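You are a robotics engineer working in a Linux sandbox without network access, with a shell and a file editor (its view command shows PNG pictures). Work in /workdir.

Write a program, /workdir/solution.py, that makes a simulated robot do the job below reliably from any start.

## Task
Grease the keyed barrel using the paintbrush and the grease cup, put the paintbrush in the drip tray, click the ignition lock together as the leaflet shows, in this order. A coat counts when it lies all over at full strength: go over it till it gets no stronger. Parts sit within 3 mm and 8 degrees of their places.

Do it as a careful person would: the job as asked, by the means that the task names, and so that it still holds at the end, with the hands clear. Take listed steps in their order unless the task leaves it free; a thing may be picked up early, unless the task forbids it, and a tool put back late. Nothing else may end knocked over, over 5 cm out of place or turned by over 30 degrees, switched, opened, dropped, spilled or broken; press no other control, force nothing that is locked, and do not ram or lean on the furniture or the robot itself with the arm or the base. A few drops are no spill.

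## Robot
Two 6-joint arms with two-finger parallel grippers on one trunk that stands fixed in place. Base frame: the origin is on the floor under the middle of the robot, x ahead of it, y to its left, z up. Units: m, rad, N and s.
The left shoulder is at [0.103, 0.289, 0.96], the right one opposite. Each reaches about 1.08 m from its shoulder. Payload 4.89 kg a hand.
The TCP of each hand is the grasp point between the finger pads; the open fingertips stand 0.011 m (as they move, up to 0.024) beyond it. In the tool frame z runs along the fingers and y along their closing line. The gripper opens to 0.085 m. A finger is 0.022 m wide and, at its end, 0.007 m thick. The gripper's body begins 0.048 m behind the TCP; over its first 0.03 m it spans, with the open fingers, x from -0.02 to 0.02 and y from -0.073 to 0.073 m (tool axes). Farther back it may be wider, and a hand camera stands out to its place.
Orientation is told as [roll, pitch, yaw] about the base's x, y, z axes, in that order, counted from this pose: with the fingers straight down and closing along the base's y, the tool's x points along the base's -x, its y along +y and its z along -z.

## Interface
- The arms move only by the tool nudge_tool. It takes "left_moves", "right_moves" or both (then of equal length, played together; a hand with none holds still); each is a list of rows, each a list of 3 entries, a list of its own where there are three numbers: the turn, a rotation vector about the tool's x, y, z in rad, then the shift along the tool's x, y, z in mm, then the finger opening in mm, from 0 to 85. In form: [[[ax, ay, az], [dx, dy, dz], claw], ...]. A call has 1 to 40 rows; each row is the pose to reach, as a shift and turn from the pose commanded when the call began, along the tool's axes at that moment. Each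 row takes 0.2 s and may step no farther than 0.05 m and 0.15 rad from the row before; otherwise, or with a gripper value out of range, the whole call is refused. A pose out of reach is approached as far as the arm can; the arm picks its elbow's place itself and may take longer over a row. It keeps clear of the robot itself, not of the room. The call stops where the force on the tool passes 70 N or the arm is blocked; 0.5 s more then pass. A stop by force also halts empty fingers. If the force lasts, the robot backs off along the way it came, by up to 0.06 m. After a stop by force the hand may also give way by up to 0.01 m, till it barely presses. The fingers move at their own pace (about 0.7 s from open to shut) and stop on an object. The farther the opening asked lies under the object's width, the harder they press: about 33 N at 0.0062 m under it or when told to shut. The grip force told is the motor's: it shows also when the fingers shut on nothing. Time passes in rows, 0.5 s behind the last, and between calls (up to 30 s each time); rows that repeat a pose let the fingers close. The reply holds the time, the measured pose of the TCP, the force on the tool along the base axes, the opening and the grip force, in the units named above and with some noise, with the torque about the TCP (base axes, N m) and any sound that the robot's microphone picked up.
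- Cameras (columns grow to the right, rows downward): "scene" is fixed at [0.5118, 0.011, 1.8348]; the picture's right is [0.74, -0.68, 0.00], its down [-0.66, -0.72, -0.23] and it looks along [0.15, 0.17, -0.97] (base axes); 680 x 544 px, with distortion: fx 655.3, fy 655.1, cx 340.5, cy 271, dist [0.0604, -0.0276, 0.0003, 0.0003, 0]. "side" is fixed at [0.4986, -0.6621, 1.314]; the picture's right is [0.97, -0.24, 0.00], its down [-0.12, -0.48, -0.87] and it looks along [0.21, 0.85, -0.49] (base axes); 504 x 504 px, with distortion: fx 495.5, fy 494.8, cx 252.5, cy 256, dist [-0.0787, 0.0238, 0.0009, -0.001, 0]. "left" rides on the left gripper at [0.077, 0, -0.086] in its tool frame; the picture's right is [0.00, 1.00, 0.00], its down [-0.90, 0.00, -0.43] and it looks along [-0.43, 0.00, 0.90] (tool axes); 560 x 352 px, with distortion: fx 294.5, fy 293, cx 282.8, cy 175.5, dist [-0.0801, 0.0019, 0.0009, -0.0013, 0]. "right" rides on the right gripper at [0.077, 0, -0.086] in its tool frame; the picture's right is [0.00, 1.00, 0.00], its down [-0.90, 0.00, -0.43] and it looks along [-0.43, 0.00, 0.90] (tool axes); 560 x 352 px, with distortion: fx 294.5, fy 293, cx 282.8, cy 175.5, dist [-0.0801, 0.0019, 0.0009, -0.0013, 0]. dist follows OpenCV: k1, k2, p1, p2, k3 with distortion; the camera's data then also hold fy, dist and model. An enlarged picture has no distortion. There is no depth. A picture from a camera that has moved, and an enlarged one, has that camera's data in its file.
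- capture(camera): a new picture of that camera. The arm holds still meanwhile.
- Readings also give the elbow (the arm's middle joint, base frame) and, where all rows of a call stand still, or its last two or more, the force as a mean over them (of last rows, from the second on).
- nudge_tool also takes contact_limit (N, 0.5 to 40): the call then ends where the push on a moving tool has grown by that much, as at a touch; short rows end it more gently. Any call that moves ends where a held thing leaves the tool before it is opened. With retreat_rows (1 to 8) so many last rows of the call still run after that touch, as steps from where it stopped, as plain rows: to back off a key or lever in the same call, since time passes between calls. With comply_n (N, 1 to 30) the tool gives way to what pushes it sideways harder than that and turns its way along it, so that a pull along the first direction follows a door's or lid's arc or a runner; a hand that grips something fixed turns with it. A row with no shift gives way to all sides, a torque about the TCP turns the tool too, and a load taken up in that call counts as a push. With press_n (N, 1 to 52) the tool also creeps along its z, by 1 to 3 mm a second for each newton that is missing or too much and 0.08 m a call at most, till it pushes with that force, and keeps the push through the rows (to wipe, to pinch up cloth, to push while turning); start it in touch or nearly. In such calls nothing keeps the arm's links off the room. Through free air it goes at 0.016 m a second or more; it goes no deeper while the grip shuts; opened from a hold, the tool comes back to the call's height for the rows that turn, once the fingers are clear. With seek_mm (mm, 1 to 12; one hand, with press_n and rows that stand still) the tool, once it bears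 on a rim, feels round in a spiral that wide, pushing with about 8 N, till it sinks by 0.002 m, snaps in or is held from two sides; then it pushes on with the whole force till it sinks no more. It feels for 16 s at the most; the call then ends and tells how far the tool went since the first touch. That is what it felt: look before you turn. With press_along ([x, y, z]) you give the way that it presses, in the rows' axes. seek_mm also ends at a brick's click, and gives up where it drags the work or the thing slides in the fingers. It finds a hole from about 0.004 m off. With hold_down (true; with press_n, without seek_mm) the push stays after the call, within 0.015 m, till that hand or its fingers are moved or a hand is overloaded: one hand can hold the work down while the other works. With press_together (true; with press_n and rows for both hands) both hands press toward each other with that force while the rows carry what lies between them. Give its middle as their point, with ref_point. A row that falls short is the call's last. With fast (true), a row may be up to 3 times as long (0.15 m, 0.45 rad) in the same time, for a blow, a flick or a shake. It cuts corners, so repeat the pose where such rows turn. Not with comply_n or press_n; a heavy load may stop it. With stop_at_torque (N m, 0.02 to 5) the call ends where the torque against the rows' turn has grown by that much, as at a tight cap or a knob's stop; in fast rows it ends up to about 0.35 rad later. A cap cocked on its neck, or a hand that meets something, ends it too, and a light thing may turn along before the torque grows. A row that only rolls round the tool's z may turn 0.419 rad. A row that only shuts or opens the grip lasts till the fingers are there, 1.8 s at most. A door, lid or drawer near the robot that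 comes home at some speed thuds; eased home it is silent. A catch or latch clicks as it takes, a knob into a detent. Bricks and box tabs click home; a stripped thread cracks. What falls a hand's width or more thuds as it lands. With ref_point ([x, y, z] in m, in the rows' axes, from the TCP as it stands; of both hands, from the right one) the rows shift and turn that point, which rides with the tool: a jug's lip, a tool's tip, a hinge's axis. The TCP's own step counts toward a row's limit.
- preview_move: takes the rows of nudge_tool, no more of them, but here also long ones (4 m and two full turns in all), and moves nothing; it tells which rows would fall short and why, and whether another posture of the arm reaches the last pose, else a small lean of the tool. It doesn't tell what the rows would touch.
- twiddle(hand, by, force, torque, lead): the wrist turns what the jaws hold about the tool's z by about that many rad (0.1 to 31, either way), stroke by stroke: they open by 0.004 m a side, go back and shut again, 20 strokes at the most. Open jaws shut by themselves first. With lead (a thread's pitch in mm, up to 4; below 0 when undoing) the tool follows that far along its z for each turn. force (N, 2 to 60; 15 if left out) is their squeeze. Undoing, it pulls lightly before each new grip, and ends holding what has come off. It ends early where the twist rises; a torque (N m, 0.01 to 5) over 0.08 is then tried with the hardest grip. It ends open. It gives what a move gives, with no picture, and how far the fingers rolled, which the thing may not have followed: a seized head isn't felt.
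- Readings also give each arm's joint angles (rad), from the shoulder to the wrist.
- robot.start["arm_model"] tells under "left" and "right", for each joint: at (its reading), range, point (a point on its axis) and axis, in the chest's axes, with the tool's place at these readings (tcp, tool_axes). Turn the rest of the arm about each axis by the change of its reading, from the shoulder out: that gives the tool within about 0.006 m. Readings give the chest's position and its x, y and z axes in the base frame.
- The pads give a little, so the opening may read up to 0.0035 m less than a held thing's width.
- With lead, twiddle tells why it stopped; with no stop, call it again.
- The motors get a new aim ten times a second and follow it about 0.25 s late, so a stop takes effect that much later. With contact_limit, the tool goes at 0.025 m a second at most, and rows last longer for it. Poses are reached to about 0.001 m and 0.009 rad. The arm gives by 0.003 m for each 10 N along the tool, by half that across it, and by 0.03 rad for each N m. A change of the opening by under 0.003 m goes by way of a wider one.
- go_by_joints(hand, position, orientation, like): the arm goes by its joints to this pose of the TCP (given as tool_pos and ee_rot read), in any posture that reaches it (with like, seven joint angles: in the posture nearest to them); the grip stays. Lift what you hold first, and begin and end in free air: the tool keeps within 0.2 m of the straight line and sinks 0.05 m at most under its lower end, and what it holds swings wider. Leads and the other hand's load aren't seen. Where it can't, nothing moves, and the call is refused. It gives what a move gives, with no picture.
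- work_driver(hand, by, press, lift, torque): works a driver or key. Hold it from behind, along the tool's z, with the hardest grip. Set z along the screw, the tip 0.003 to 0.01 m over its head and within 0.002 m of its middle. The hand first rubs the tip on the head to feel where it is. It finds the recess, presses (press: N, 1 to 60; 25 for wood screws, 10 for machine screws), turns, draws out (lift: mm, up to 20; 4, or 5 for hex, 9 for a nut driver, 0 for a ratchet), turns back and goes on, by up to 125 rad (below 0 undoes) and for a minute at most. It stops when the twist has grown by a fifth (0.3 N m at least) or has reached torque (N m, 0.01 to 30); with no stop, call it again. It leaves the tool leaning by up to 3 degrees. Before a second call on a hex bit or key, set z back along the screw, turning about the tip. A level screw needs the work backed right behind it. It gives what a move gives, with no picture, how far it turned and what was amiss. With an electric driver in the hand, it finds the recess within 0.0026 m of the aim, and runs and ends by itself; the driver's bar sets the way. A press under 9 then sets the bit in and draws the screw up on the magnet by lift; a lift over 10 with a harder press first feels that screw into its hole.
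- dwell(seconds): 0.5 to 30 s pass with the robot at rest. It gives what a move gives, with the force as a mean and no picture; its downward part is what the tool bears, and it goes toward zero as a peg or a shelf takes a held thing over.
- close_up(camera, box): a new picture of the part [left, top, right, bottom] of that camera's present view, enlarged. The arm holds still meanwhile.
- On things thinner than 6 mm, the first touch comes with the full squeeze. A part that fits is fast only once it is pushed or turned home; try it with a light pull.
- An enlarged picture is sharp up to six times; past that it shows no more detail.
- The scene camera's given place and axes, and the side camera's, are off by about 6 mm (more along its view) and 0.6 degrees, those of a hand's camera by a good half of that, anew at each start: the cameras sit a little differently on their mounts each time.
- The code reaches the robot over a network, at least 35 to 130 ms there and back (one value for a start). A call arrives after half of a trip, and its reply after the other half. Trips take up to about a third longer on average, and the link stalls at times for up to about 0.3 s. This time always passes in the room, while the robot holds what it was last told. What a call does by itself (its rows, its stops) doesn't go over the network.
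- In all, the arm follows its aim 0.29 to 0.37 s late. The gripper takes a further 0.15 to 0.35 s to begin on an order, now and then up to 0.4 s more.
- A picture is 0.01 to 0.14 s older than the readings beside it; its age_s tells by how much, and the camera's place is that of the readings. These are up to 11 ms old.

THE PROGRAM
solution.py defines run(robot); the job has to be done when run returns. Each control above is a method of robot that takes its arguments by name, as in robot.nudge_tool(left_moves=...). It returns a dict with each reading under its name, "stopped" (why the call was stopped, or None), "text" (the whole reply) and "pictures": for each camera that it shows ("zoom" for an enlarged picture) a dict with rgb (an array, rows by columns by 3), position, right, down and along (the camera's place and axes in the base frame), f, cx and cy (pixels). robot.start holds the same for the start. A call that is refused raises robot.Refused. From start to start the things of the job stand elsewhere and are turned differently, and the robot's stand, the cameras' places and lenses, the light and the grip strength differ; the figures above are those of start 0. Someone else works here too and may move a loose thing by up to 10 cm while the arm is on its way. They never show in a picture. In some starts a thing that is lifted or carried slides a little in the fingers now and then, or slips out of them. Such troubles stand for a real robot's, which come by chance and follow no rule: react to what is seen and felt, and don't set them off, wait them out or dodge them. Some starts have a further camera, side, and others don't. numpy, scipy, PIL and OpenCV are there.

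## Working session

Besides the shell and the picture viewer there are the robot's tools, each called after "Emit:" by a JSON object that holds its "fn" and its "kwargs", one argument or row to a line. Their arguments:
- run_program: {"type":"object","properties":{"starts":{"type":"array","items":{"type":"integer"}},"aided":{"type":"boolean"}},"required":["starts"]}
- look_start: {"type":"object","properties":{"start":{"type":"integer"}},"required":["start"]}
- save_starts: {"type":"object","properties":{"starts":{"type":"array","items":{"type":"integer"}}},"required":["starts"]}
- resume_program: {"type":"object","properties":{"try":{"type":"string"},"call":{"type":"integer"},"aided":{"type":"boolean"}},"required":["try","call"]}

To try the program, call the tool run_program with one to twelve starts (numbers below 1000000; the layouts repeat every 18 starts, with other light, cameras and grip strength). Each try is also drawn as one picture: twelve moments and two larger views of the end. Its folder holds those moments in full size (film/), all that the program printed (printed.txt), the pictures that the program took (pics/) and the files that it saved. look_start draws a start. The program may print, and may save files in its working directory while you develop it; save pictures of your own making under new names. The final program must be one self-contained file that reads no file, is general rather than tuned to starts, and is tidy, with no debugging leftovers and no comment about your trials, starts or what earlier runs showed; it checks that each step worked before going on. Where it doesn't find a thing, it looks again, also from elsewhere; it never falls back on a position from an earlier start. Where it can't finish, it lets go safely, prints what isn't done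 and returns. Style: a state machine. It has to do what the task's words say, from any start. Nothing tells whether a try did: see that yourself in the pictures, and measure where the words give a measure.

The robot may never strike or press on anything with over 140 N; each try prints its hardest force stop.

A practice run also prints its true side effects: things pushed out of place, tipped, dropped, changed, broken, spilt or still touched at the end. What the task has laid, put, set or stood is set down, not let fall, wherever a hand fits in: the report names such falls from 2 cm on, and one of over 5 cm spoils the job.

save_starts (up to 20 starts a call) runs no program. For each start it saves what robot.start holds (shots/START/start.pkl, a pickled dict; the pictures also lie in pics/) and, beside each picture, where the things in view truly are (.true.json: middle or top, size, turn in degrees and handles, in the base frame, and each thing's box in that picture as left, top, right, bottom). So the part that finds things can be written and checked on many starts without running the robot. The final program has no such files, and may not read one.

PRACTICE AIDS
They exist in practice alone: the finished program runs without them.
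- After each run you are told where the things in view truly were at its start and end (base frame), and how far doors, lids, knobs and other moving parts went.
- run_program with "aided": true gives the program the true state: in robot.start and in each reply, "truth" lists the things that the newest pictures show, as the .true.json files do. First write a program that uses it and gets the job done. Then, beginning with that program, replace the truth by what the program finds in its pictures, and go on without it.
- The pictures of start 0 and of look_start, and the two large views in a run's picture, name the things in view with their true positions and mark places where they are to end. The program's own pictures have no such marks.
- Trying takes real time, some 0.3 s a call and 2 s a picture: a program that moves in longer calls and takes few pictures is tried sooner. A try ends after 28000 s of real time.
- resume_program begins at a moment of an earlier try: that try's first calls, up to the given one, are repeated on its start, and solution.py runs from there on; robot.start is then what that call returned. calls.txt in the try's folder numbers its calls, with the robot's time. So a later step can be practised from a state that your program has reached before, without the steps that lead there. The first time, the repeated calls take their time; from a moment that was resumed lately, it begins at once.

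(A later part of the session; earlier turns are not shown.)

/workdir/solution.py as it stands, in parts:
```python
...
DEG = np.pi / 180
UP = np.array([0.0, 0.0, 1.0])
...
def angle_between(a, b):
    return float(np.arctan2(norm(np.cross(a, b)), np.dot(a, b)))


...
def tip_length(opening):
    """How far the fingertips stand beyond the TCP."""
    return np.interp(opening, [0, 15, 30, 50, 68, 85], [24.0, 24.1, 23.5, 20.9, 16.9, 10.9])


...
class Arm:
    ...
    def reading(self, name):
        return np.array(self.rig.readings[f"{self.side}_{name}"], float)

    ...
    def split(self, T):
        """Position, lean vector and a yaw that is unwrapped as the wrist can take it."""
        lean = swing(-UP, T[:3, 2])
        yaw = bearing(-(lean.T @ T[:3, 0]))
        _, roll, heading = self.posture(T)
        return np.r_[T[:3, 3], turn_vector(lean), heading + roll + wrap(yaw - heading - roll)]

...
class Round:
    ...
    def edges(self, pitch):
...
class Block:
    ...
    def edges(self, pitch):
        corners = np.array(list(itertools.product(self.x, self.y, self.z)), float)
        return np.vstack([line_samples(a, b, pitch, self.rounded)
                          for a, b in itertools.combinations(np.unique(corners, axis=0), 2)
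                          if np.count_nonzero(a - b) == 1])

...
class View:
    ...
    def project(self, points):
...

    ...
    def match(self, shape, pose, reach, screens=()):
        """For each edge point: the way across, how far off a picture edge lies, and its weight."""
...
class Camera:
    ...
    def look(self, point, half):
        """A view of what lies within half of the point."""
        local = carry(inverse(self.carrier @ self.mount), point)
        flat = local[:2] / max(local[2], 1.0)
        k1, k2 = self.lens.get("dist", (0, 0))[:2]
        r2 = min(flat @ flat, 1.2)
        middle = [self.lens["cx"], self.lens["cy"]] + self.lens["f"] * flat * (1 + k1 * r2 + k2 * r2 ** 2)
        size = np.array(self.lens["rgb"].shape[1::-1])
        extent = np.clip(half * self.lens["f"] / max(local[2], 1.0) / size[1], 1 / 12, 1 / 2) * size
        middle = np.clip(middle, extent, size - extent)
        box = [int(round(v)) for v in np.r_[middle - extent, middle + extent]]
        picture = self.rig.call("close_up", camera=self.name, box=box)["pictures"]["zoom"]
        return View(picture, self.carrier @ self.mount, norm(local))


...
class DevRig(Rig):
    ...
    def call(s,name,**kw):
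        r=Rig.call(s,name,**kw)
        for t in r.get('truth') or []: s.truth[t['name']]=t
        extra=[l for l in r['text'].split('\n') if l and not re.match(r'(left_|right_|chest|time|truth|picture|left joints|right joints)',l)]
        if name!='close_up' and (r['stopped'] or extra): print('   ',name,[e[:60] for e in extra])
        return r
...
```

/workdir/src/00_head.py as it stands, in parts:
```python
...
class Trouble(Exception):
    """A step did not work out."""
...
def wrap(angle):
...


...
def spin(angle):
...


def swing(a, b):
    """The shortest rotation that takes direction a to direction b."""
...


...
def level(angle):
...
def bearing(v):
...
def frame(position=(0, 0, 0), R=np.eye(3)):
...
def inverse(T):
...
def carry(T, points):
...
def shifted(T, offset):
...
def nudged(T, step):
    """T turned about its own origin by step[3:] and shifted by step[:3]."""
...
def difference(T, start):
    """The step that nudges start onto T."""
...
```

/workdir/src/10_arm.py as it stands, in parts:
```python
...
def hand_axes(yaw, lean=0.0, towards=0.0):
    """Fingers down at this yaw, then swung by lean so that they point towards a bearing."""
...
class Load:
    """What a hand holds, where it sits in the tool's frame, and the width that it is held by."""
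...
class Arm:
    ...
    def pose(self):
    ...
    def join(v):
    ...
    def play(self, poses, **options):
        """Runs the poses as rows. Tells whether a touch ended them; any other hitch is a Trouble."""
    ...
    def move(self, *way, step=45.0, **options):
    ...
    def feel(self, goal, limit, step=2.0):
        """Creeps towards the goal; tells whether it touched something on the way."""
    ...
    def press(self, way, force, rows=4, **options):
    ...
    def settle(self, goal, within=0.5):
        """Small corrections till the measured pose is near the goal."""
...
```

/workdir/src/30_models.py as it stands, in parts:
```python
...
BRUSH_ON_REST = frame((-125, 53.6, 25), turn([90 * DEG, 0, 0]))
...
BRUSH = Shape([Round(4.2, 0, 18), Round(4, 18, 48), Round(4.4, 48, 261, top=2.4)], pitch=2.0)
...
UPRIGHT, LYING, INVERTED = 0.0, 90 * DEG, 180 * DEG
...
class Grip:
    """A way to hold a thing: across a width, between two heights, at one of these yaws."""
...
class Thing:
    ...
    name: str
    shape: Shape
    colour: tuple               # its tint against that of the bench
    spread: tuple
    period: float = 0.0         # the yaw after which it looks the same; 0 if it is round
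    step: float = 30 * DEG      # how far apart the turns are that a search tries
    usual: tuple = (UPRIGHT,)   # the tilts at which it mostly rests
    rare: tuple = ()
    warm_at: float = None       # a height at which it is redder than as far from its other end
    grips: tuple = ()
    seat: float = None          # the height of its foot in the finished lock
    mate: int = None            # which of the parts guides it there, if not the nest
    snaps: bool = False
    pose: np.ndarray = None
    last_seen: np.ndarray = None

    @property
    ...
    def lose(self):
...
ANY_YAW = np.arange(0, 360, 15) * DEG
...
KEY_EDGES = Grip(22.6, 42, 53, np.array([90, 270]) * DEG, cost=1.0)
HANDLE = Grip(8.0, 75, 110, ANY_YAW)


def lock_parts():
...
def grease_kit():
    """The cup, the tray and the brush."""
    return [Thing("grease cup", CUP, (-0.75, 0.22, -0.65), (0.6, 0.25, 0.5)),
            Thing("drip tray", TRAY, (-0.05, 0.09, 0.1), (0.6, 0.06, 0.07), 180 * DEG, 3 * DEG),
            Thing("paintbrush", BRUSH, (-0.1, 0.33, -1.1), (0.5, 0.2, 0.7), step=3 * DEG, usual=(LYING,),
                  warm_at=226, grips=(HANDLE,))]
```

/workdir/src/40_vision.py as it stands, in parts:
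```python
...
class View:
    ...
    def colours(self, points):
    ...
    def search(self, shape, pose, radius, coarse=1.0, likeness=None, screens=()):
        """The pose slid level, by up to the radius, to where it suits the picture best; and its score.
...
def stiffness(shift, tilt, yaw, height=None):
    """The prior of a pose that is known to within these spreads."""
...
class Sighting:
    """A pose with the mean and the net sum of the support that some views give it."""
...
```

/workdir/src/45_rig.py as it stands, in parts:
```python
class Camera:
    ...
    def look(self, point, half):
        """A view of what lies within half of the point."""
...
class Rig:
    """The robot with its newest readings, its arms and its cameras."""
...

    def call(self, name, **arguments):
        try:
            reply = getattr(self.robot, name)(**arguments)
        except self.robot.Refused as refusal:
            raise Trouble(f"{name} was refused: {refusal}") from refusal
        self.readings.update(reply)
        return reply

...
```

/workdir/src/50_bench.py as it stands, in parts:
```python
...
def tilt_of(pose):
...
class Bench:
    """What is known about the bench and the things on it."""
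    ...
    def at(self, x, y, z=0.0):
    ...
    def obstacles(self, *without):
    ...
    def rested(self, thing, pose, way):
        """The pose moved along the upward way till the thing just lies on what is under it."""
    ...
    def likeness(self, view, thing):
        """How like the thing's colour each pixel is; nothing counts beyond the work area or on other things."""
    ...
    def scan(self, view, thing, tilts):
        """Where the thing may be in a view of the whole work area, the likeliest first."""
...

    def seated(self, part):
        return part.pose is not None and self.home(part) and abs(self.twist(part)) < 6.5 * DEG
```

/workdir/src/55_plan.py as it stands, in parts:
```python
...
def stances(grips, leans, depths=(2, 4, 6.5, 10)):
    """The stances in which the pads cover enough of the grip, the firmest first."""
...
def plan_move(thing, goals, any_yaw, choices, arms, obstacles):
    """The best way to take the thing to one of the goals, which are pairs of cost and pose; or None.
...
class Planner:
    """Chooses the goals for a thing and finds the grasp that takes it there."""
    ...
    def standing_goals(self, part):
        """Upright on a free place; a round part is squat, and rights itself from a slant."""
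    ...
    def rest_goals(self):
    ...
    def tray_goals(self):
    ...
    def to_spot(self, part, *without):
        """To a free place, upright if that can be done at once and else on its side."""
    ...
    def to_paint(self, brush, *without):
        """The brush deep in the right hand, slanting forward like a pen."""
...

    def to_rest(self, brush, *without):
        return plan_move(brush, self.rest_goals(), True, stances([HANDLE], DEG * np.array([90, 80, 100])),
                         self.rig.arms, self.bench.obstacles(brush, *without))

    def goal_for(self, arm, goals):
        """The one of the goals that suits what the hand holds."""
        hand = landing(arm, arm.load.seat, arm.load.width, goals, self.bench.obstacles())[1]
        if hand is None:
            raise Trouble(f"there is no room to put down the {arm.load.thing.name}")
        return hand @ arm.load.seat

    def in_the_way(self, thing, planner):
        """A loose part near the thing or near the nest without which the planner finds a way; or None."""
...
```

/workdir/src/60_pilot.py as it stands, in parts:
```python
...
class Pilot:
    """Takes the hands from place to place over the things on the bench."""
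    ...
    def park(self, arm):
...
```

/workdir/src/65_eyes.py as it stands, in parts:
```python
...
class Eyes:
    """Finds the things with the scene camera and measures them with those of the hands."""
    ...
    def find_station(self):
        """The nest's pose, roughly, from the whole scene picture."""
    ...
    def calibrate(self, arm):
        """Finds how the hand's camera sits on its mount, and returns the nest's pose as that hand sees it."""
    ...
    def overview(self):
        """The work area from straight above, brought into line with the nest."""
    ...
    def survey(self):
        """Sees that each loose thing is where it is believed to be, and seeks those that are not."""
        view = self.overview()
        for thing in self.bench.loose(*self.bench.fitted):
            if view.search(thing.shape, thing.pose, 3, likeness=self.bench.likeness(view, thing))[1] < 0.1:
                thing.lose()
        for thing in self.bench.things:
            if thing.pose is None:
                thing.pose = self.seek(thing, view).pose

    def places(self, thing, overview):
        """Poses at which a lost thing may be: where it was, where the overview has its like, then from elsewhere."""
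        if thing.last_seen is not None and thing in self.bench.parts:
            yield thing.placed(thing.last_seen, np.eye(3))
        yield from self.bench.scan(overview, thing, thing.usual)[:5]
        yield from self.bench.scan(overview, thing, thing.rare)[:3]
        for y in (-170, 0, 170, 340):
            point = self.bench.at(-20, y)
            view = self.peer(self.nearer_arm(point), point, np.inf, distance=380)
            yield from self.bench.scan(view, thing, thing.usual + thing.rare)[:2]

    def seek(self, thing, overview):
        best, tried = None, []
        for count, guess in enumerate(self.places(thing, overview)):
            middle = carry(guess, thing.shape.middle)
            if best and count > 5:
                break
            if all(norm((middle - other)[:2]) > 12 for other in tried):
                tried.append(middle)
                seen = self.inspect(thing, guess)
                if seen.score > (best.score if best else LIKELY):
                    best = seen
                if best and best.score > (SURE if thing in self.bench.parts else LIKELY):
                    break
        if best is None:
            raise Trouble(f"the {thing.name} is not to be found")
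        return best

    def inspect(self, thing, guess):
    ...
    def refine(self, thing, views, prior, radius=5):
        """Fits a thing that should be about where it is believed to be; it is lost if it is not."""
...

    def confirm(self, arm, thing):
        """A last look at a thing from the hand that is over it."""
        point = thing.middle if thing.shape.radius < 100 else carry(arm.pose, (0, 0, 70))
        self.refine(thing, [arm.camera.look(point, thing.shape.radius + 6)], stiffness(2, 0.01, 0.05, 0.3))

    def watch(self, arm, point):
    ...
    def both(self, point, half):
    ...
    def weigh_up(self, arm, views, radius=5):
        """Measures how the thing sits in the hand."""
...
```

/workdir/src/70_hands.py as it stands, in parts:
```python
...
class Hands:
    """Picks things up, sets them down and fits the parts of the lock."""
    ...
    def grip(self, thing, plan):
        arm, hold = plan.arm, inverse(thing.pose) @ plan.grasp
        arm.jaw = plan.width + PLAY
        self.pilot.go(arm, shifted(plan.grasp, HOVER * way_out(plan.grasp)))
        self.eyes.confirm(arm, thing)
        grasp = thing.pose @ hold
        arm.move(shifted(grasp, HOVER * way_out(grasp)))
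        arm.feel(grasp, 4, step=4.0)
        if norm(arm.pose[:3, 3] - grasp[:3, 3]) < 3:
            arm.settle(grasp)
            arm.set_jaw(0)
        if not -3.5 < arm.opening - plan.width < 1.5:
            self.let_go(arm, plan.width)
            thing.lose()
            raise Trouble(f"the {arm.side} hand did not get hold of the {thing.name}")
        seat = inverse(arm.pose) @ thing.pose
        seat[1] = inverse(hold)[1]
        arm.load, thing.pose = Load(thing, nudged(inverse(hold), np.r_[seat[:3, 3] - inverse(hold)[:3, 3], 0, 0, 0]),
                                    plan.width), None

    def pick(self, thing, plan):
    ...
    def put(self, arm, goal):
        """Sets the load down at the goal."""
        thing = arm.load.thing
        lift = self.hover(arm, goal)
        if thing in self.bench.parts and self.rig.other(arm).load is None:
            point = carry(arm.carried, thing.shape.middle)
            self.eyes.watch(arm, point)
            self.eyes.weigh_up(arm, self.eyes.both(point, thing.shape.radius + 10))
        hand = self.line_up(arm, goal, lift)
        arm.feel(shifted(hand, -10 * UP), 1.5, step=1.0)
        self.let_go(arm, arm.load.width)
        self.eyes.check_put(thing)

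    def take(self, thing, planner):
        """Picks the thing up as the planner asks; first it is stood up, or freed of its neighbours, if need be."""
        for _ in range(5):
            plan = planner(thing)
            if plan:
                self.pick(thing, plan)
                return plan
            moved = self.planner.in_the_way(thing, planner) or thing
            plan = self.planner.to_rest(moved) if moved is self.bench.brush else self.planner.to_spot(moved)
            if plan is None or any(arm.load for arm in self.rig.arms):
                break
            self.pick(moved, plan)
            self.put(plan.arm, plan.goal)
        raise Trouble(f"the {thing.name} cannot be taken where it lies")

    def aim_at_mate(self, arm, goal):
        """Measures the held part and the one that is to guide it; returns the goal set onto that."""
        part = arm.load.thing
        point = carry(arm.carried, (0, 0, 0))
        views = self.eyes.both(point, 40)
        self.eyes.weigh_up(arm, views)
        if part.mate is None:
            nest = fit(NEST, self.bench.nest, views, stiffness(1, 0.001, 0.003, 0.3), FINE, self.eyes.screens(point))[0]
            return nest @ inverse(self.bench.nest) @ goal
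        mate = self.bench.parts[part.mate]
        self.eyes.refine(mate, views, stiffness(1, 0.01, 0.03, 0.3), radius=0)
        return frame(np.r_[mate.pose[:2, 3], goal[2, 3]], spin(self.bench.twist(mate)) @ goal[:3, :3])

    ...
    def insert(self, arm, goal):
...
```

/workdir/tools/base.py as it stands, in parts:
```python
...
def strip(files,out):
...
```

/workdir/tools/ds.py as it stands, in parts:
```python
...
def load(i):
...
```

```bash
cd /workdir; python3 - <<'E'
def sub(f,a,b,n=1):
    s=open(f).read(); assert s.count(a)>=1,(f,a); open(f,'w').write(s.replace(a,b) if n==0 else s.replace(a,b,n))
f='src/65_eyes.py'
sub(f,'''            if view.search(thing.shape, thing.pose, 3, likeness=self.bench.likeness(view, thing))[1] < 0.1:
''','''            if view.search(thing.shape, thing.pose, 3, likeness=self.bench.likeness(view, thing))[1] < thing.faintest:
''')
sub(f,'''                thing.pose = self.seek(thing, view).pose
''','''                self.seek(thing, view)
''')
sub(f,'''        yield from self.bench.scan(overview, thing, thing.usual)[:5]''','''        overview = overview or self.overview()
        yield from self.bench.scan(overview, thing, thing.usual)[:5]''')
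sub(f,"def seek(self, thing, overview):","def seek(self, thing, overview=None):")
sub(f,'''is not to be found")
        return best
''','''is not to be found")
        thing.pose = best.pose
''')
sub(f,'''    def confirm(self, arm, thing):
        """A last look at a thing from the hand that is over it."""
        point = thing.middle if thing.shape.radius < 100 else carry(arm.pose, (0, 0, 70))
        self.refine(thing, [arm.camera.look(point, thing.shape.radius + 6)], stiffness(2, 0.01, 0.05, 0.3))
''','''    def confirm(self, arm, thing, radius=5):
        """A look at a thing from the hand that is over it."""
        view = arm.camera.look(thing.middle, thing.shape.radius + radius)
        self.refine(thing, [view], stiffness(2, 0.01, 0.05, 0.3), radius)
''')
f='src/30_models.py'
sub(f,"    warm_at: float = None ","    faintest: float = 0.1       # the least score that it has in the overview where it is\n    warm_at: float = None ")
sub(f,"(0.6, 0.25, 0.5)),","(0.6, 0.25, 0.5), faintest=0.4),")
sub(f,"180 * DEG, 3 * DEG),","180 * DEG, 3 * DEG, faintest=0.4),")
f='src/70_hands.py'
sub(f,'''        self.eyes.check_put(thing)
''','''        if thing in self.bench.parts:
            thing.lose()
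            self.eyes.seek(thing)
        else:
            thing.pose = self.bench.rested(thing, goal, UP)
            self.eyes.confirm(arm, thing, 15)
''')
sub(f,'''        seat = inverse(arm.pose) @ thing.pose
        seat[1] = inverse(hold)[1]
        arm.load, thing.pose = Load(thing, nudged(inverse(hold), np.r_[seat[:3, 3] - inverse(hold)[:3, 3], 0, 0, 0]),
                                    plan.width), None
''','''        missed = carry(inverse(arm.pose), grasp[:3, 3]) * (1, 0, 1)
        arm.load, thing.pose = Load(thing, shifted(inverse(hold), missed), plan.width), None
''')
f='src/55_plan.py'
sub(f,'''    def to_rest(self, brush, *without):
        return plan_move(brush, self.rest_goals(), True, stances([HANDLE], DEG * np.array([90, 80, 100])),
                         self.rig.arms, self.bench.obstacles(brush, *without))
''','''    def to_rest(self, brush, *without):
        return self.lay_brush(self.rest_goals(), without)

    def to_tray(self, brush, *without):
        return self.lay_brush(self.tray_goals(), without)

    def lay_brush(self, goals, without):
        brush, choices = self.bench.brush, stances([HANDLE, HANDLE_MIDDLE], [LYING], (3.0, 6.5))
        return plan_move(brush, goals, True, choices, self.rig.arms, self.bench.obstacles(brush, *without))
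''')
sub('src/30_models.py',"HANDLE = Grip(8.0, 75, 110, ANY_YAW)\n","HANDLE = Grip(8.0, 75, 110, ANY_YAW)\nHANDLE_MIDDLE = Grip(7.6, 110, 160, ANY_YAW)\n")
sub('src/50_bench.py','''    def seated(self, part):''','''    def brush_in_tray(self):
        if self.brush.pose is None or self.tray.pose is None:
            return False
        local = carry(inverse(self.tray.pose) @ self.brush.pose, [(0, 0, 0), (0, 0, BRUSH.high[2])])
        return bool(np.all(np.abs(local) < (27, 148, 14)))

    def seated(self, part):''')
E
cat > src/75_painter.py <<'E'
# ---------------------------------------------------------------- greasing

BARREL_RADIUS = 6.5
GREASE_LEVEL = 38.0
STROKE_HEIGHTS = (9.5, 9.5, 9.5, 12, 14.5, 17, 19.5, 22, 24, 26, 26, 26)    # along the rows of wafers
SWEEP = 42 * DEG
STEEP = 72 * DEG


class Painter:
    """The left hand rolls the barrel to and fro while the right one holds the loaded brush against it."""

    def __init__(self, rig, bench, pilot, eyes):
        self.holder, self.worker = rig.left, rig.right
        self.bench, self.pilot, self.eyes = bench, pilot, eyes

    @property
    def spot(self):
        """Where the brush meets the barrel's axis."""
        return self.bench.at(-110, -55, 100)

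    @property
    def heading(self):
        return self.holder.heading(self.spot) + 150 * DEG

    def barrel_hand(self, side, roll=0.0, height=18.0):
        """The holder's pose that has this side of the barrel, at this height, towards the brush."""
        barrel = frame(self.spot - height * UP, spin(self.heading + side * np.pi / 2 + roll))
        return barrel @ inverse(self.holder.load.seat)

    def brush_hand(self, tip, steep=0.0):
        """The worker's pose that has the brush's tip at this point."""
        seat, axes = self.worker.load.seat, hand_axes(self.heading)
        axes = swing(axes @ seat[:3, 2], math.sin(steep) * UP - math.cos(steep) * level(self.heading)) @ axes
        return frame(tip - axes @ seat[:3, 3], axes)

    def before(self, gap):
        return self.brush_hand(self.spot - (BARREL_RADIUS + gap) * level(self.heading))

    def make_way(self):
        aside = self.bench.at(-110, 190, 100) - self.spot
        self.pilot.go(self.holder, shifted(self.holder.aim, self.spot + aside - carry(self.holder.aim @ self.holder.load.seat, (0, 0, 18))))

    def dip(self):
        cup, worker = self.bench.cup, self.worker
        self.make_way()
        self.pilot.go(worker, self.brush_hand(carry(cup.pose, (0, 0, 70)), STEEP))
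        self.eyes.confirm(worker, cup, 15)
        surface = self.brush_hand(carry(cup.pose, (0, 0, GREASE_LEVEL)), STEEP)
        worker.move(shifted(surface, 32 * UP))
        touched = worker.feel(shifted(surface, 8 * UP), 2, step=4.0) or worker.feel(shifted(surface, -12 * UP), 1.5, 1.0)
        depth = surface[2, 3] - worker.pose[2, 3]
        worker.move(shifted(worker.aim, (32 + depth) * UP), step=10.0)
        if not touched or depth < -10:
            raise Trouble("the brush did not reach the grease")
        self.pilot.go(worker, self.before(60))

    def brush_on(self, side):
        holder, worker = self.holder, self.worker
        self.pilot.go(holder, self.barrel_hand(side))
        worker.move(self.before(15), self.before(15))
        self.eyes.weigh_up(worker, [holder.camera.look(carry(worker.carried, (0, 0, 15)), 40)], 8)
        holder.move(self.barrel_hand(side, -SWEEP, STROKE_HEIGHTS[0]))
        worker.move(self.before(4))
        worker.settle(self.before(4))
        worker.press(level(self.heading), 1, rows=10, hold_down=True)
        advance = (worker.pose - self.before(0))[:3, 3] @ level(self.heading)
        if advance < 6:
            poses = []
            for count, height in enumerate(STROKE_HEIGHTS):
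                rolls = SWEEP * np.array([-0.6, 0, 0.6, 1, 1]) * (-1) ** count
                poses += [self.barrel_hand(side, roll, height) for roll in rolls]
            holder.play(poses, fast=True)
        worker.aim = worker.pose
        worker.move(self.before(60))
        if advance >= 6:
            raise Trouble("the brush missed the barrel")

    def strength(self, side):
        """How amber the coat is, piece by piece along one side of the barrel."""
        holder, worker = self.holder, self.worker
        axes = self.before(0)[:3, :3]
        self.pilot.go(worker, frame(self.spot - axes @ (-100, -90, 130), axes))
        facing = wrap(bearing(self.spot - carry(worker.pose, worker.camera.mount[:3, 3])) - self.heading)
        self.pilot.go(holder, self.barrel_hand(side, facing))
        views = self.eyes.both(self.spot + 8 * UP, 34)
        self.eyes.weigh_up(holder, views)
        view = worker.camera.look(self.spot, 18)
        across, along = np.meshgrid(np.linspace(-2.2, 2.2, 9), np.linspace(9, 27.5, 60))
        points = np.dstack([across, np.full_like(along, side * BARREL_RADIUS), along]).reshape(6, -1, 3)
        rgb = view.colours(carry(holder.carried, points))
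        return np.percentile((rgb[..., 0] - rgb[..., 2]) / (rgb.mean(axis=-1) + 5), 65, axis=1)

    def coat(self):
        """Goes over both sides, each time with fresh grease, till the coat gets no stronger anywhere."""
        before = np.array([self.strength(side) for side in (1, -1)])
        for _ in range(6):
            self.dip()
            for side in (-1, 1):
                self.brush_on(side)
            after = np.array([self.strength(side) for side in (1, -1)])
            print("coat:", np.round(100 * after).astype(int).tolist())
            if after.min() > 0.25 and np.max(after - before) < 0.05:
                self.make_way()
                return
            before = after
        raise Trouble("the coat does not get even")


E
cat > src/80_job.py <<'E'
# ---------------------------------------------------------------- the job

class State(Enum):
    ORIENT = auto()
    SURVEY = auto()
    TAKE_BARREL = auto()
    TAKE_BRUSH = auto()
    GREASE = auto()
    STOW_BRUSH = auto()
    STAND_BARREL = auto()
    FIT_PART = auto()
    RECOVER = auto()
    GIVE_UP = auto()
    DONE = auto()


class Job:
    """The state machine: each state is a method that returns the next state."""
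    MOST_TROUBLES = 12

    def __init__(self, robot):
        self.rig, self.bench = Rig(robot), Bench()
        self.pilot, self.planner = Pilot(self.rig, self.bench), Planner(self.rig, self.bench)
        self.eyes = Eyes(self.rig, self.bench, self.pilot)
        self.hands = Hands(self.rig, self.bench, self.pilot, self.eyes, self.planner)
        self.painter = Painter(self.rig, self.bench, self.pilot, self.eyes)
        self.oriented, self.greased, self.troubles = False, False, 0

    def run(self):
        state = State.ORIENT
        while state is not State.DONE:
            print(f"{self.rig.readings['time']:5.0f} s  {state.name}")
            try:
                state = getattr(self, state.name.lower())()
            except Trouble as trouble:
                print("trouble:", trouble)
                self.troubles += 1
                if state is State.GIVE_UP:
                    break
                state = State.RECOVER if self.troubles <= self.MOST_TROUBLES else State.GIVE_UP
        print("not done: " + "; ".join(self.undone()) if self.undone() else "the job is done")

    def undone(self):
        steps = [("greasing the barrel", self.greased), ("the brush in the drip tray", self.bench.brush_in_tray())]
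        steps += [(f"fitting the {part.name}", part in self.bench.fitted) for part in self.bench.parts]
        return [step for step, done in steps if not done]

    def orient(self):
        for arm in self.rig.arms:
            arm.move(arm.rest)
        self.eyes.find_station()
        seen = []
        for arm in self.rig.arms:
            self.bench.nest = self.eyes.calibrate(arm)
            seen.append(self.bench.nest)
        self.bench.nest = nudged(seen[0], difference(seen[1], seen[0]) / 2 + np.r_[0.4 * UP, 0, 0, 0])
        self.bench.brush.pose = self.bench.nest @ BRUSH_ON_REST
        self.oriented = True
        return State.SURVEY

    def survey(self):
        self.eyes.survey()
        if not self.greased:
            return State.TAKE_BARREL
        if not self.bench.brush_in_tray():
            return State.TAKE_BRUSH
        return State.FIT_PART if self.undone() else State.DONE

    def take_barrel(self):
        if self.planner.to_paint(self.bench.brush) is None:
            self.hands.free(self.bench.brush, self.planner.to_paint)
        self.hands.take(self.bench.barrel, self.planner.to_hold)
        self.painter.make_way()
        return State.TAKE_BRUSH

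    def take_brush(self):
        self.hands.take(self.bench.brush, self.planner.to_tray if self.greased else self.planner.to_paint)
        return State.STOW_BRUSH if self.greased else State.GREASE

    def grease(self):
        self.painter.coat()
        self.greased = True
        return State.STOW_BRUSH

    def stow_brush(self):
        arm, tray = self.rig.holder_of(self.bench.brush), self.bench.tray
        self.pilot.go(arm, shifted(self.planner.goal_for(arm, self.planner.tray_goals()) @ inverse(arm.load.seat), 60 * UP))
        self.eyes.confirm(arm, tray, 12)
        self.hands.put(arm, self.planner.goal_for(arm, self.planner.tray_goals()))
        if not self.bench.brush_in_tray():
            raise Trouble("the brush does not lie in the tray")
        return State.STAND_BARREL

    def stand_barrel(self):
        arm = self.rig.holder_of(self.bench.barrel)
        if arm:
            self.hands.put(arm, self.planner.goal_for(arm, self.planner.standing_goals(self.bench.barrel)))
        return State.SURVEY

    def fit_part(self):
        part = self.bench.parts[len(self.bench.fitted)]
        if not self.bench.seated(part):
            plan = self.hands.take(part, self.planner.to_seat)
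            self.hands.insert(plan.arm, plan.goal)
        if not self.bench.seated(part):
            raise Trouble(f"the {part.name} does not sit right")
        self.bench.fitted.append(part)
        return State.SURVEY

    def recover(self):
        if not self.oriented:
            return State.ORIENT
        self.hands.empty()
        return State.SURVEY

    def give_up(self):
        if self.oriented:
            self.hands.empty()
            for arm in self.rig.arms:
                self.pilot.park(arm)
        return State.DONE


def run(robot):
    Job(robot).run()
E
python3 - <<'E'
def sub(f,a,b,n=1):
    s=open(f).read(); assert s.count(a)>=1,(f,a); open(f,'w').write(s.replace(a,b) if n==0 else s.replace(a,b,n))
f='/workdir/src/70_hands.py'
s=open(f).read(); a=s.index("    def take(self"); b=s.index("    def aim_at_mate")
s=s[:a]+'''    def free(self, thing, planner):
        """The planner's way to take the thing; first it is stood up, or rid of its neighbours, if need be."""
        for _ in range(5):
            plan = planner(thing)
            if plan:
                return plan
            moved = self.planner.in_the_way(thing, planner) or thing
            plan = self.planner.to_rest(moved) if moved is self.bench.brush else self.planner.to_spot(moved)
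            if plan is None or plan.arm.load:
                break
            self.pick(moved, plan)
            self.put(plan.arm, plan.goal)
        raise Trouble(f"the {thing.name} cannot be taken where it lies")

    def take(self, thing, planner):
        plan = self.free(thing, planner)
        self.pick(thing, plan)
        return plan

    def empty(self):
        """Sets down what the hands hold: the brush on its rest, a part on a free place."""
        for arm in reversed(self.rig.arms):
            arm.aim = arm.pose
            arm.play([arm.aim])
            if arm.load:
                thing = arm.load.thing
                if thing is self.bench.brush:
                    goals = self.planner.rest_goals()
                else:
                    goals = self.planner.standing_goals(thing)
                self.put(arm, self.planner.goal_for(arm, goals))

'''+s[b:]
open(f,'w').write(s)
sub('/workdir/src/45_rig.py','''    def call(self''','''    def holder_of(self, thing):
        return next((arm for arm in self.arms if arm.load and arm.load.thing is thing), None)

    def call(self''')
sub('/workdir/src/80_job.py','''        if self.planner.to_paint(self.bench.brush) is None:
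            self.hands.free(self.bench.brush, self.planner.to_paint)
''','''        self.hands.free(self.bench.brush, self.planner.to_paint)
''')
E
export OMP_NUM_THREADS=1; (python3 tmp/t16.py 0 2 4 6 8 10 12 14 16 > tmp/o0 2>&1 & python3 tmp/t16.py 1 3 5 7 9 11 13 15 17 > tmp/o1 2>&1; wait); cat tmp/o0 tmp/o1 | cut -c1-175 | sed 's/rrel l c0.. w6 a0 z40 s. g0//'; cat tmp/o0 tmp/o1 | grep -o '| rrel[^|]*$' | tr '\n' ' '
```

```text
 0  |  | rush r c4.3 w8 a60 z78 s30 g90 lift13 tip1 spot[-125.  145.    0.] | base r c0.9 w32 a0 z13 s1 g0 | otor l c2.8 w22 a0 z13 s0 g0 | ring l c
 2  |  | rush r c4.4 w8 a60 z98 s30 g90 lift13 tip1 spot[-125.  145.    0.] | base r c1.0 w32 a0 z13 s0 g0 | otor l c3.5 w22 a7 z13 s7 g0 | ring l c
 4  |  | rush r c4.3 w8 a60 z78 s30 g90 lift13 tip1 spot[-35. 115.   8.] | base l c1.0 w32 a0 z13 s0 g0 | otor r c2.8 w22 a0 z13 s0 g0 | ring l c5.4
 6  |  | rush r c4.7 w8 a60 z78 s30 g90 lift16 tip1 spot[-125.  265.    0.] | base l c0.8 w32 a0 z13 s1 g0 | otor [stage otor l c2.7 w22 a105 z6 s15
 8  |  | rush r c4.3 w8 a60 z78 s30 g90 lift13 tip1 spot[-20. 160.   8.] | base r c1.0 w32 a0 z13 s2 g0 | otor r c2.8 w22 a0 z13 s0 g0 | ring l c7.5
10  |  | rush r c5.5 w8 a60 z78 s30 g90 lift16 tip1 spot[-35. 145.   8.] | base l c1.0 w32 a0 z13 s1 g0 | otor l c2.8 w22 a0 z13 s0 g0 | ring l c5.9
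12  |  | rush r c4.7 w8 a60 z77 s30 g90 lift16 tip1 spot[-35. 145.   8.] | base l c1.0 w32 a0 z13 s0 g0 | otor l c2.8 w22 a0 z13 s0 g0 | ring l c6.2
14  |  | rush r c4.7 w8 a60 z88 s30 g90 lift16 tip1 spot[-35. 295.   0.] | base l c1.0 w32 a0 z13 s0 g0 | otor [stage otor l c1.6 w22 a15 z9 s15 g0]
16  |  | rush r c4.3 w8 a60 z78 s30 g90 lift13 tip1 spot[-35. 160.   8.] | base l c0.9 w32 a0 z13 s0 g0 | otor l c2.8 w22 a0 z13 s0 g0 | ring r c5.1
 1  |  | rush r c4.7 w8 a60 z78 s30 g90 lift16 tip1 spot[-155.  130.    0.] | base l c0.9 w32 a0 z13 s0 g0 | otor l c2.9 w22 a0 z13 s1 g0 | ring l c
 3  |  | rush r c4.7 w8 a60 z78 s30 g90 lift16 tip1 spot[-35. 130.   8.] | base l c0.9 w32 a0 z13 s1 g0 | otor [stage otor l c2.1 w22 a105 z6 s15 g9
 5  | rrel [stage rrel l c5.3 w23 a95 z44 s1 g90] [stage rrel l c5.6 w23 a65 z43 s25 g0] l c0.0 w6 a0 z40 s0 g0 | rush r c4.3 w8 a60 z78 s30 g90 lift13 tip1 spot[ 25. 205.   8
 7  |  | rush r c4.3 w8 a60 z78 s30 g90 lift13 tip1 spot[-20. 115.   8.] | base l c0.9 w32 a0 z13 s0 g0 | otor l c2.8 w22 a0 z13 s0 g0 | ring r c4.7
 9  |  | rush r c4.3 w8 a60 z78 s30 g90 lift13 tip1 spot[-35. 115.   8.] | base r c0.9 w32 a0 z13 s0 g0 | otor [stage otor r c7.9 w22 a75 z9 s22 g22
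11  | rrel [stage rrel l c5.1 w23 a85 z51 s4 g90] [stage rrel l c5.8 w23 a65 z43 s25 g0] l c0.0 w6 a0 z40 s0 g0 | rush r c4.3 w8 a60 z78 s30 g90 lift13 tip1 spot[ -5. 130.   8
13  |  | rush r c4.6 w8 a60 z98 s30 g90 lift13 tip1 spot[-125.  145.    0.] | base r c0.9 w32 a0 z13 s0 g0 | otor r c2.8 w22 a0 z13 s0 g0 | ring l c
15  |  | rush r c4.7 w8 a60 z78 s30 g90 lift16 tip1 spot[-125.  250.    0.] | base l c0.9 w32 a0 z13 s0 g0 | otor r c2.8 w22 a0 z13 s0 g0 | ring l c
17  |  | rush r c4.7 w8 a60 z78 s30 g90 lift16 tip1 spot[-35. 115.   8.] | base l c1.0 w32 a0 z13 s1 g0 | otor l c2.8 w22 a0 z13 s1 g0 | ring l c4.6
| rrel l c0.1 w6 a0 z40 s0 g0 25s | rrel r c0.2 w6 a0 z40 s0 g0 24s | rrel l c0.1 w6 a0 z40 s0 g0 29s | rrel l c0.2 w6 a7 z42 s7 g0 37s | rrel l c0.1 w6 a0 z40 s0 g0 31s | rrel l c0.2 w6 a7 z42 s7 g0 13s | rrel l c0.1 w6 a0 z40 s0 g0 14s | rrel l c0.2 w6 a7 z42 s7 g0 29s | rrel l c0.1 w6 a0 z40 s0 g0 23s | rrel l c0.2 w6 a7 z42 s7 g0 20s | rrel l c0.1 w6 a0 z40 s0 g0 35s | rrel l c0.1 w6 a0 z40 s0 g0 37s | rrel l c0.1 w6 a0 z40 s0 g0 29s | rrel l c0.1 w6 a0 z40 s0 g0 25s | rrel l c0.1 w6 a0 z40 s0 g0 18s | rrel r c0.2 w6 a0 z40 s0 g0 20s | rrel l c0.1 w6 a0 z40 s0 g0 23s | rrel l c0.1 w6 a0 z40 s0 g0 24s 
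```

```bash
cd /workdir; sed -i 's/HANDLE = Grip(8.0, 75, 110, ANY_YAW)/HANDLE = Grip(8.0, 83, 110, ANY_YAW)/' src/30_models.py
cp tools/dev.py tools/dev_old.py
cat > tools/dev.py <<'E'

# ======== dev layer
import re,time as _t,traceback,pickle
np.set_printoptions(precision=1,suppress=True,linewidth=200)
class D: truth={}; job=None; n=0; t0=_t.process_time(); loud=False
def now(): return f"{D.job.rig.readings['time']:6.1f} #{D.n:<4d}" if D.job else ''
def log(*a): print(now(),*a,flush=True)
_call=Rig.call
def call(s,name,**kw):
    r=_call(s,name,**kw); D.n+=1
    for t in r.get('truth') or []: D.truth[t['name']]=t
    extra=[l for l in r['text'].split('\n') if l and not re.match(r'(left_|right_|chest|time|truth|picture|left joints|right joints)',l)]
    if name!='close_up' and (r['stopped'] or extra): log('    ~',[e[:110] for e in extra])
    return r
Rig.call=call
def rel(p): return p-D.job.bench.nest[:3,3]
def pd(T): return f"{rel(T[:3,3])} t{tilt_of(T)/DEG:.0f} y{bearing(T[:3,0])/DEG:.0f}"
def err(th,T):
    t=D.truth.get(th.name)
    if not t or 'centre' not in t: return ''
    return f"| err{carry(T,th.shape.middle)-1000*np.array(t['centre'])} Tt{t.get('tilt')} Ty{t.get('yaw')}"
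def snap(tag,views,items):
    ims=[]
    for v in views:
        im=cv2.resize(v.rgb.astype(np.uint8),None,fx=1.25,fy=1.25,interpolation=cv2.INTER_CUBIC)
        for (sh,T,sc),col in zip(items,((255,0,0),(0,255,0),(0,255,255))):
            for u in (v.project(v.edges(sh,T,sc)[0])+.5)*1.25-.5: cv2.circle(im,(int(u[0]*8),int(u[1]*8)),7,col,-1,cv2.LINE_AA,3)
        ims.append(cv2.resize(im,(700,438)))
    cv2.imwrite(f'v{D.n:04d}_{tag}.jpg',np.hstack(ims)[...,::-1],[1,80])
def hook(cls,name,after=None,before=None):
    f=getattr(cls,name); static=isinstance(cls.__dict__[name],staticmethod)
    def g(*a,**k):
        if before: before(*a,**k)
        r=f(*a,**k)
        if after: after(r,*a,**k)
        return r
    setattr(cls,name,staticmethod(g) if static else g)
_S=Sighting.__init__
def S(s,shape,pose,views,screens=()): _S(s,shape,pose,views,screens); s.a=(shape,views,screens); D.seen=(getattr(D,'seen',[])+[s])[-12:]
Sighting.__init__=S
def best(T): return min(D.seen,key=lambda s:np.abs(s.pose-T).sum())
def a_inspect(r,s,th,g): log('  inspect',th.name,pd(r.pose),f's{r.score:.2f}',err(th,r.pose)); snap('ins_'+th.name[-4:].strip(),r.a[1],[(th.shape,r.pose,r.a[2])])
hook(Eyes,'inspect',a_inspect)
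_refine=Eyes.refine
def refine(s,th,views,*a,**k):
    p=th.pose
    try: _refine(s,th,views,*a,**k)
    finally:
        b=best(th.pose if th.pose is not None else p); d=difference(b.pose,p)
        log('  refine',th.name,pd(b.pose),f's{b.score:.2f} d{d[:3]}{d[3:]/DEG}',err(th,b.pose)); snap('ref_'+th.name[-4:].strip(),views,[(th.shape,b.pose,b.a[2])])
Eyes.refine=refine
_weigh=Eyes.weigh_up
def weigh(s,arm,views,*a,**k):
    p=arm.load.seat; th=arm.load.thing
    try: _weigh(s,arm,views,*a,**k)
    finally:
        b=best(arm.carried); d=difference(arm.load.seat,p)
        log('  weigh',th.name,pd(b.pose),f's{b.score:.2f} tool d{d[:3]}{d[3:]/DEG}',err(th,b.pose)); snap('wei_'+th.name[-4:].strip(),views,[(th.shape,b.pose,b.a[2])])
Eyes.weigh_up=weigh
hook(Eyes,'calibrate',lambda r,s,arm:log('  cal',arm.side,r[:3,3],f'{bearing(r[:3,0])/DEG:.2f}',(r[:3,3]-1000*np.array(D.truth['paintbrush']['centre'])-[124.95,76.9,-25]) if 'paintbrush' in D.truth else ''))
def b_grip(s,th,p):
    h=inverse(th.pose)@p.grasp; log('  grip',th.name,p.arm.side,f'c{p.cost:.1f} w{p.width} a{angle_between(h[:3,2],-UP)/DEG:.0f} z{carry(h,[0,0,tip_length(p.width)])[2]:.0f} lean{angle_between(p.grasp[:3,2],-UP)/DEG:.0f} goal',pd(p.goal))
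hook(Hands,'grip',lambda r,s,th,p:log(f'  gripped w={p.arm.opening:.1f} f={float(p.arm.reading("gripper_force")):.0f}'),b_grip)
def foot(arm): return f"{pd(arm.carried) if arm.load else rel(arm.pose[:3,3])} F{arm.reading('ft_force')}"
hook(Arm,'feel',lambda r,arm,goal,*a,**k:log('   feel',arm.side,'touched' if r else 'free',foot(arm),'left',goal[:3,3]-arm.pose[:3,3]) if r or arm.load else None)
hook(Arm,'press',lambda r,arm,way,f,**k:log('   press',f,k,foot(arm)))
hook(Hands,'line_up',lambda r,s,arm,goal,lift:log('   lined up',pd(arm.carried),'goal',pd(goal)))
def run(robot):
    D.truth={t['name']:t for t in robot.start.get('truth') or []}
    job=D.job=Job(robot); job.MOST_TROUBLES=globals().get('TROUBLES',2)
    try:
        if 'setup' in globals(): setup(job)
        job.run()
    except Exception: traceback.print_exc(); print(traceback.format_exc())
    print(f'cpu {_t.process_time()-D.t0:.0f}s calls {D.n}')
E
cat > tools/build.sh <<'E'
#!/bin/bash
cd /workdir; cat src/*.py "$@" > solution.py; python3 -m pyflakes solution.py 2>/dev/null; python3 -c "compile(open('solution.py').read(),'s','exec')"
E
chmod +x tools/build.sh
cat > tools/m1.py <<'E'
def setup(job):
    b=D.truth['paintbrush']['centre']
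    if b[1]>-0.02:   # assembly only
        job.greased=True; job.bench.brush_in_tray=lambda:True
E
tools/build.sh tools/dev.py tools/m1.py
```

```text
(no output)
```

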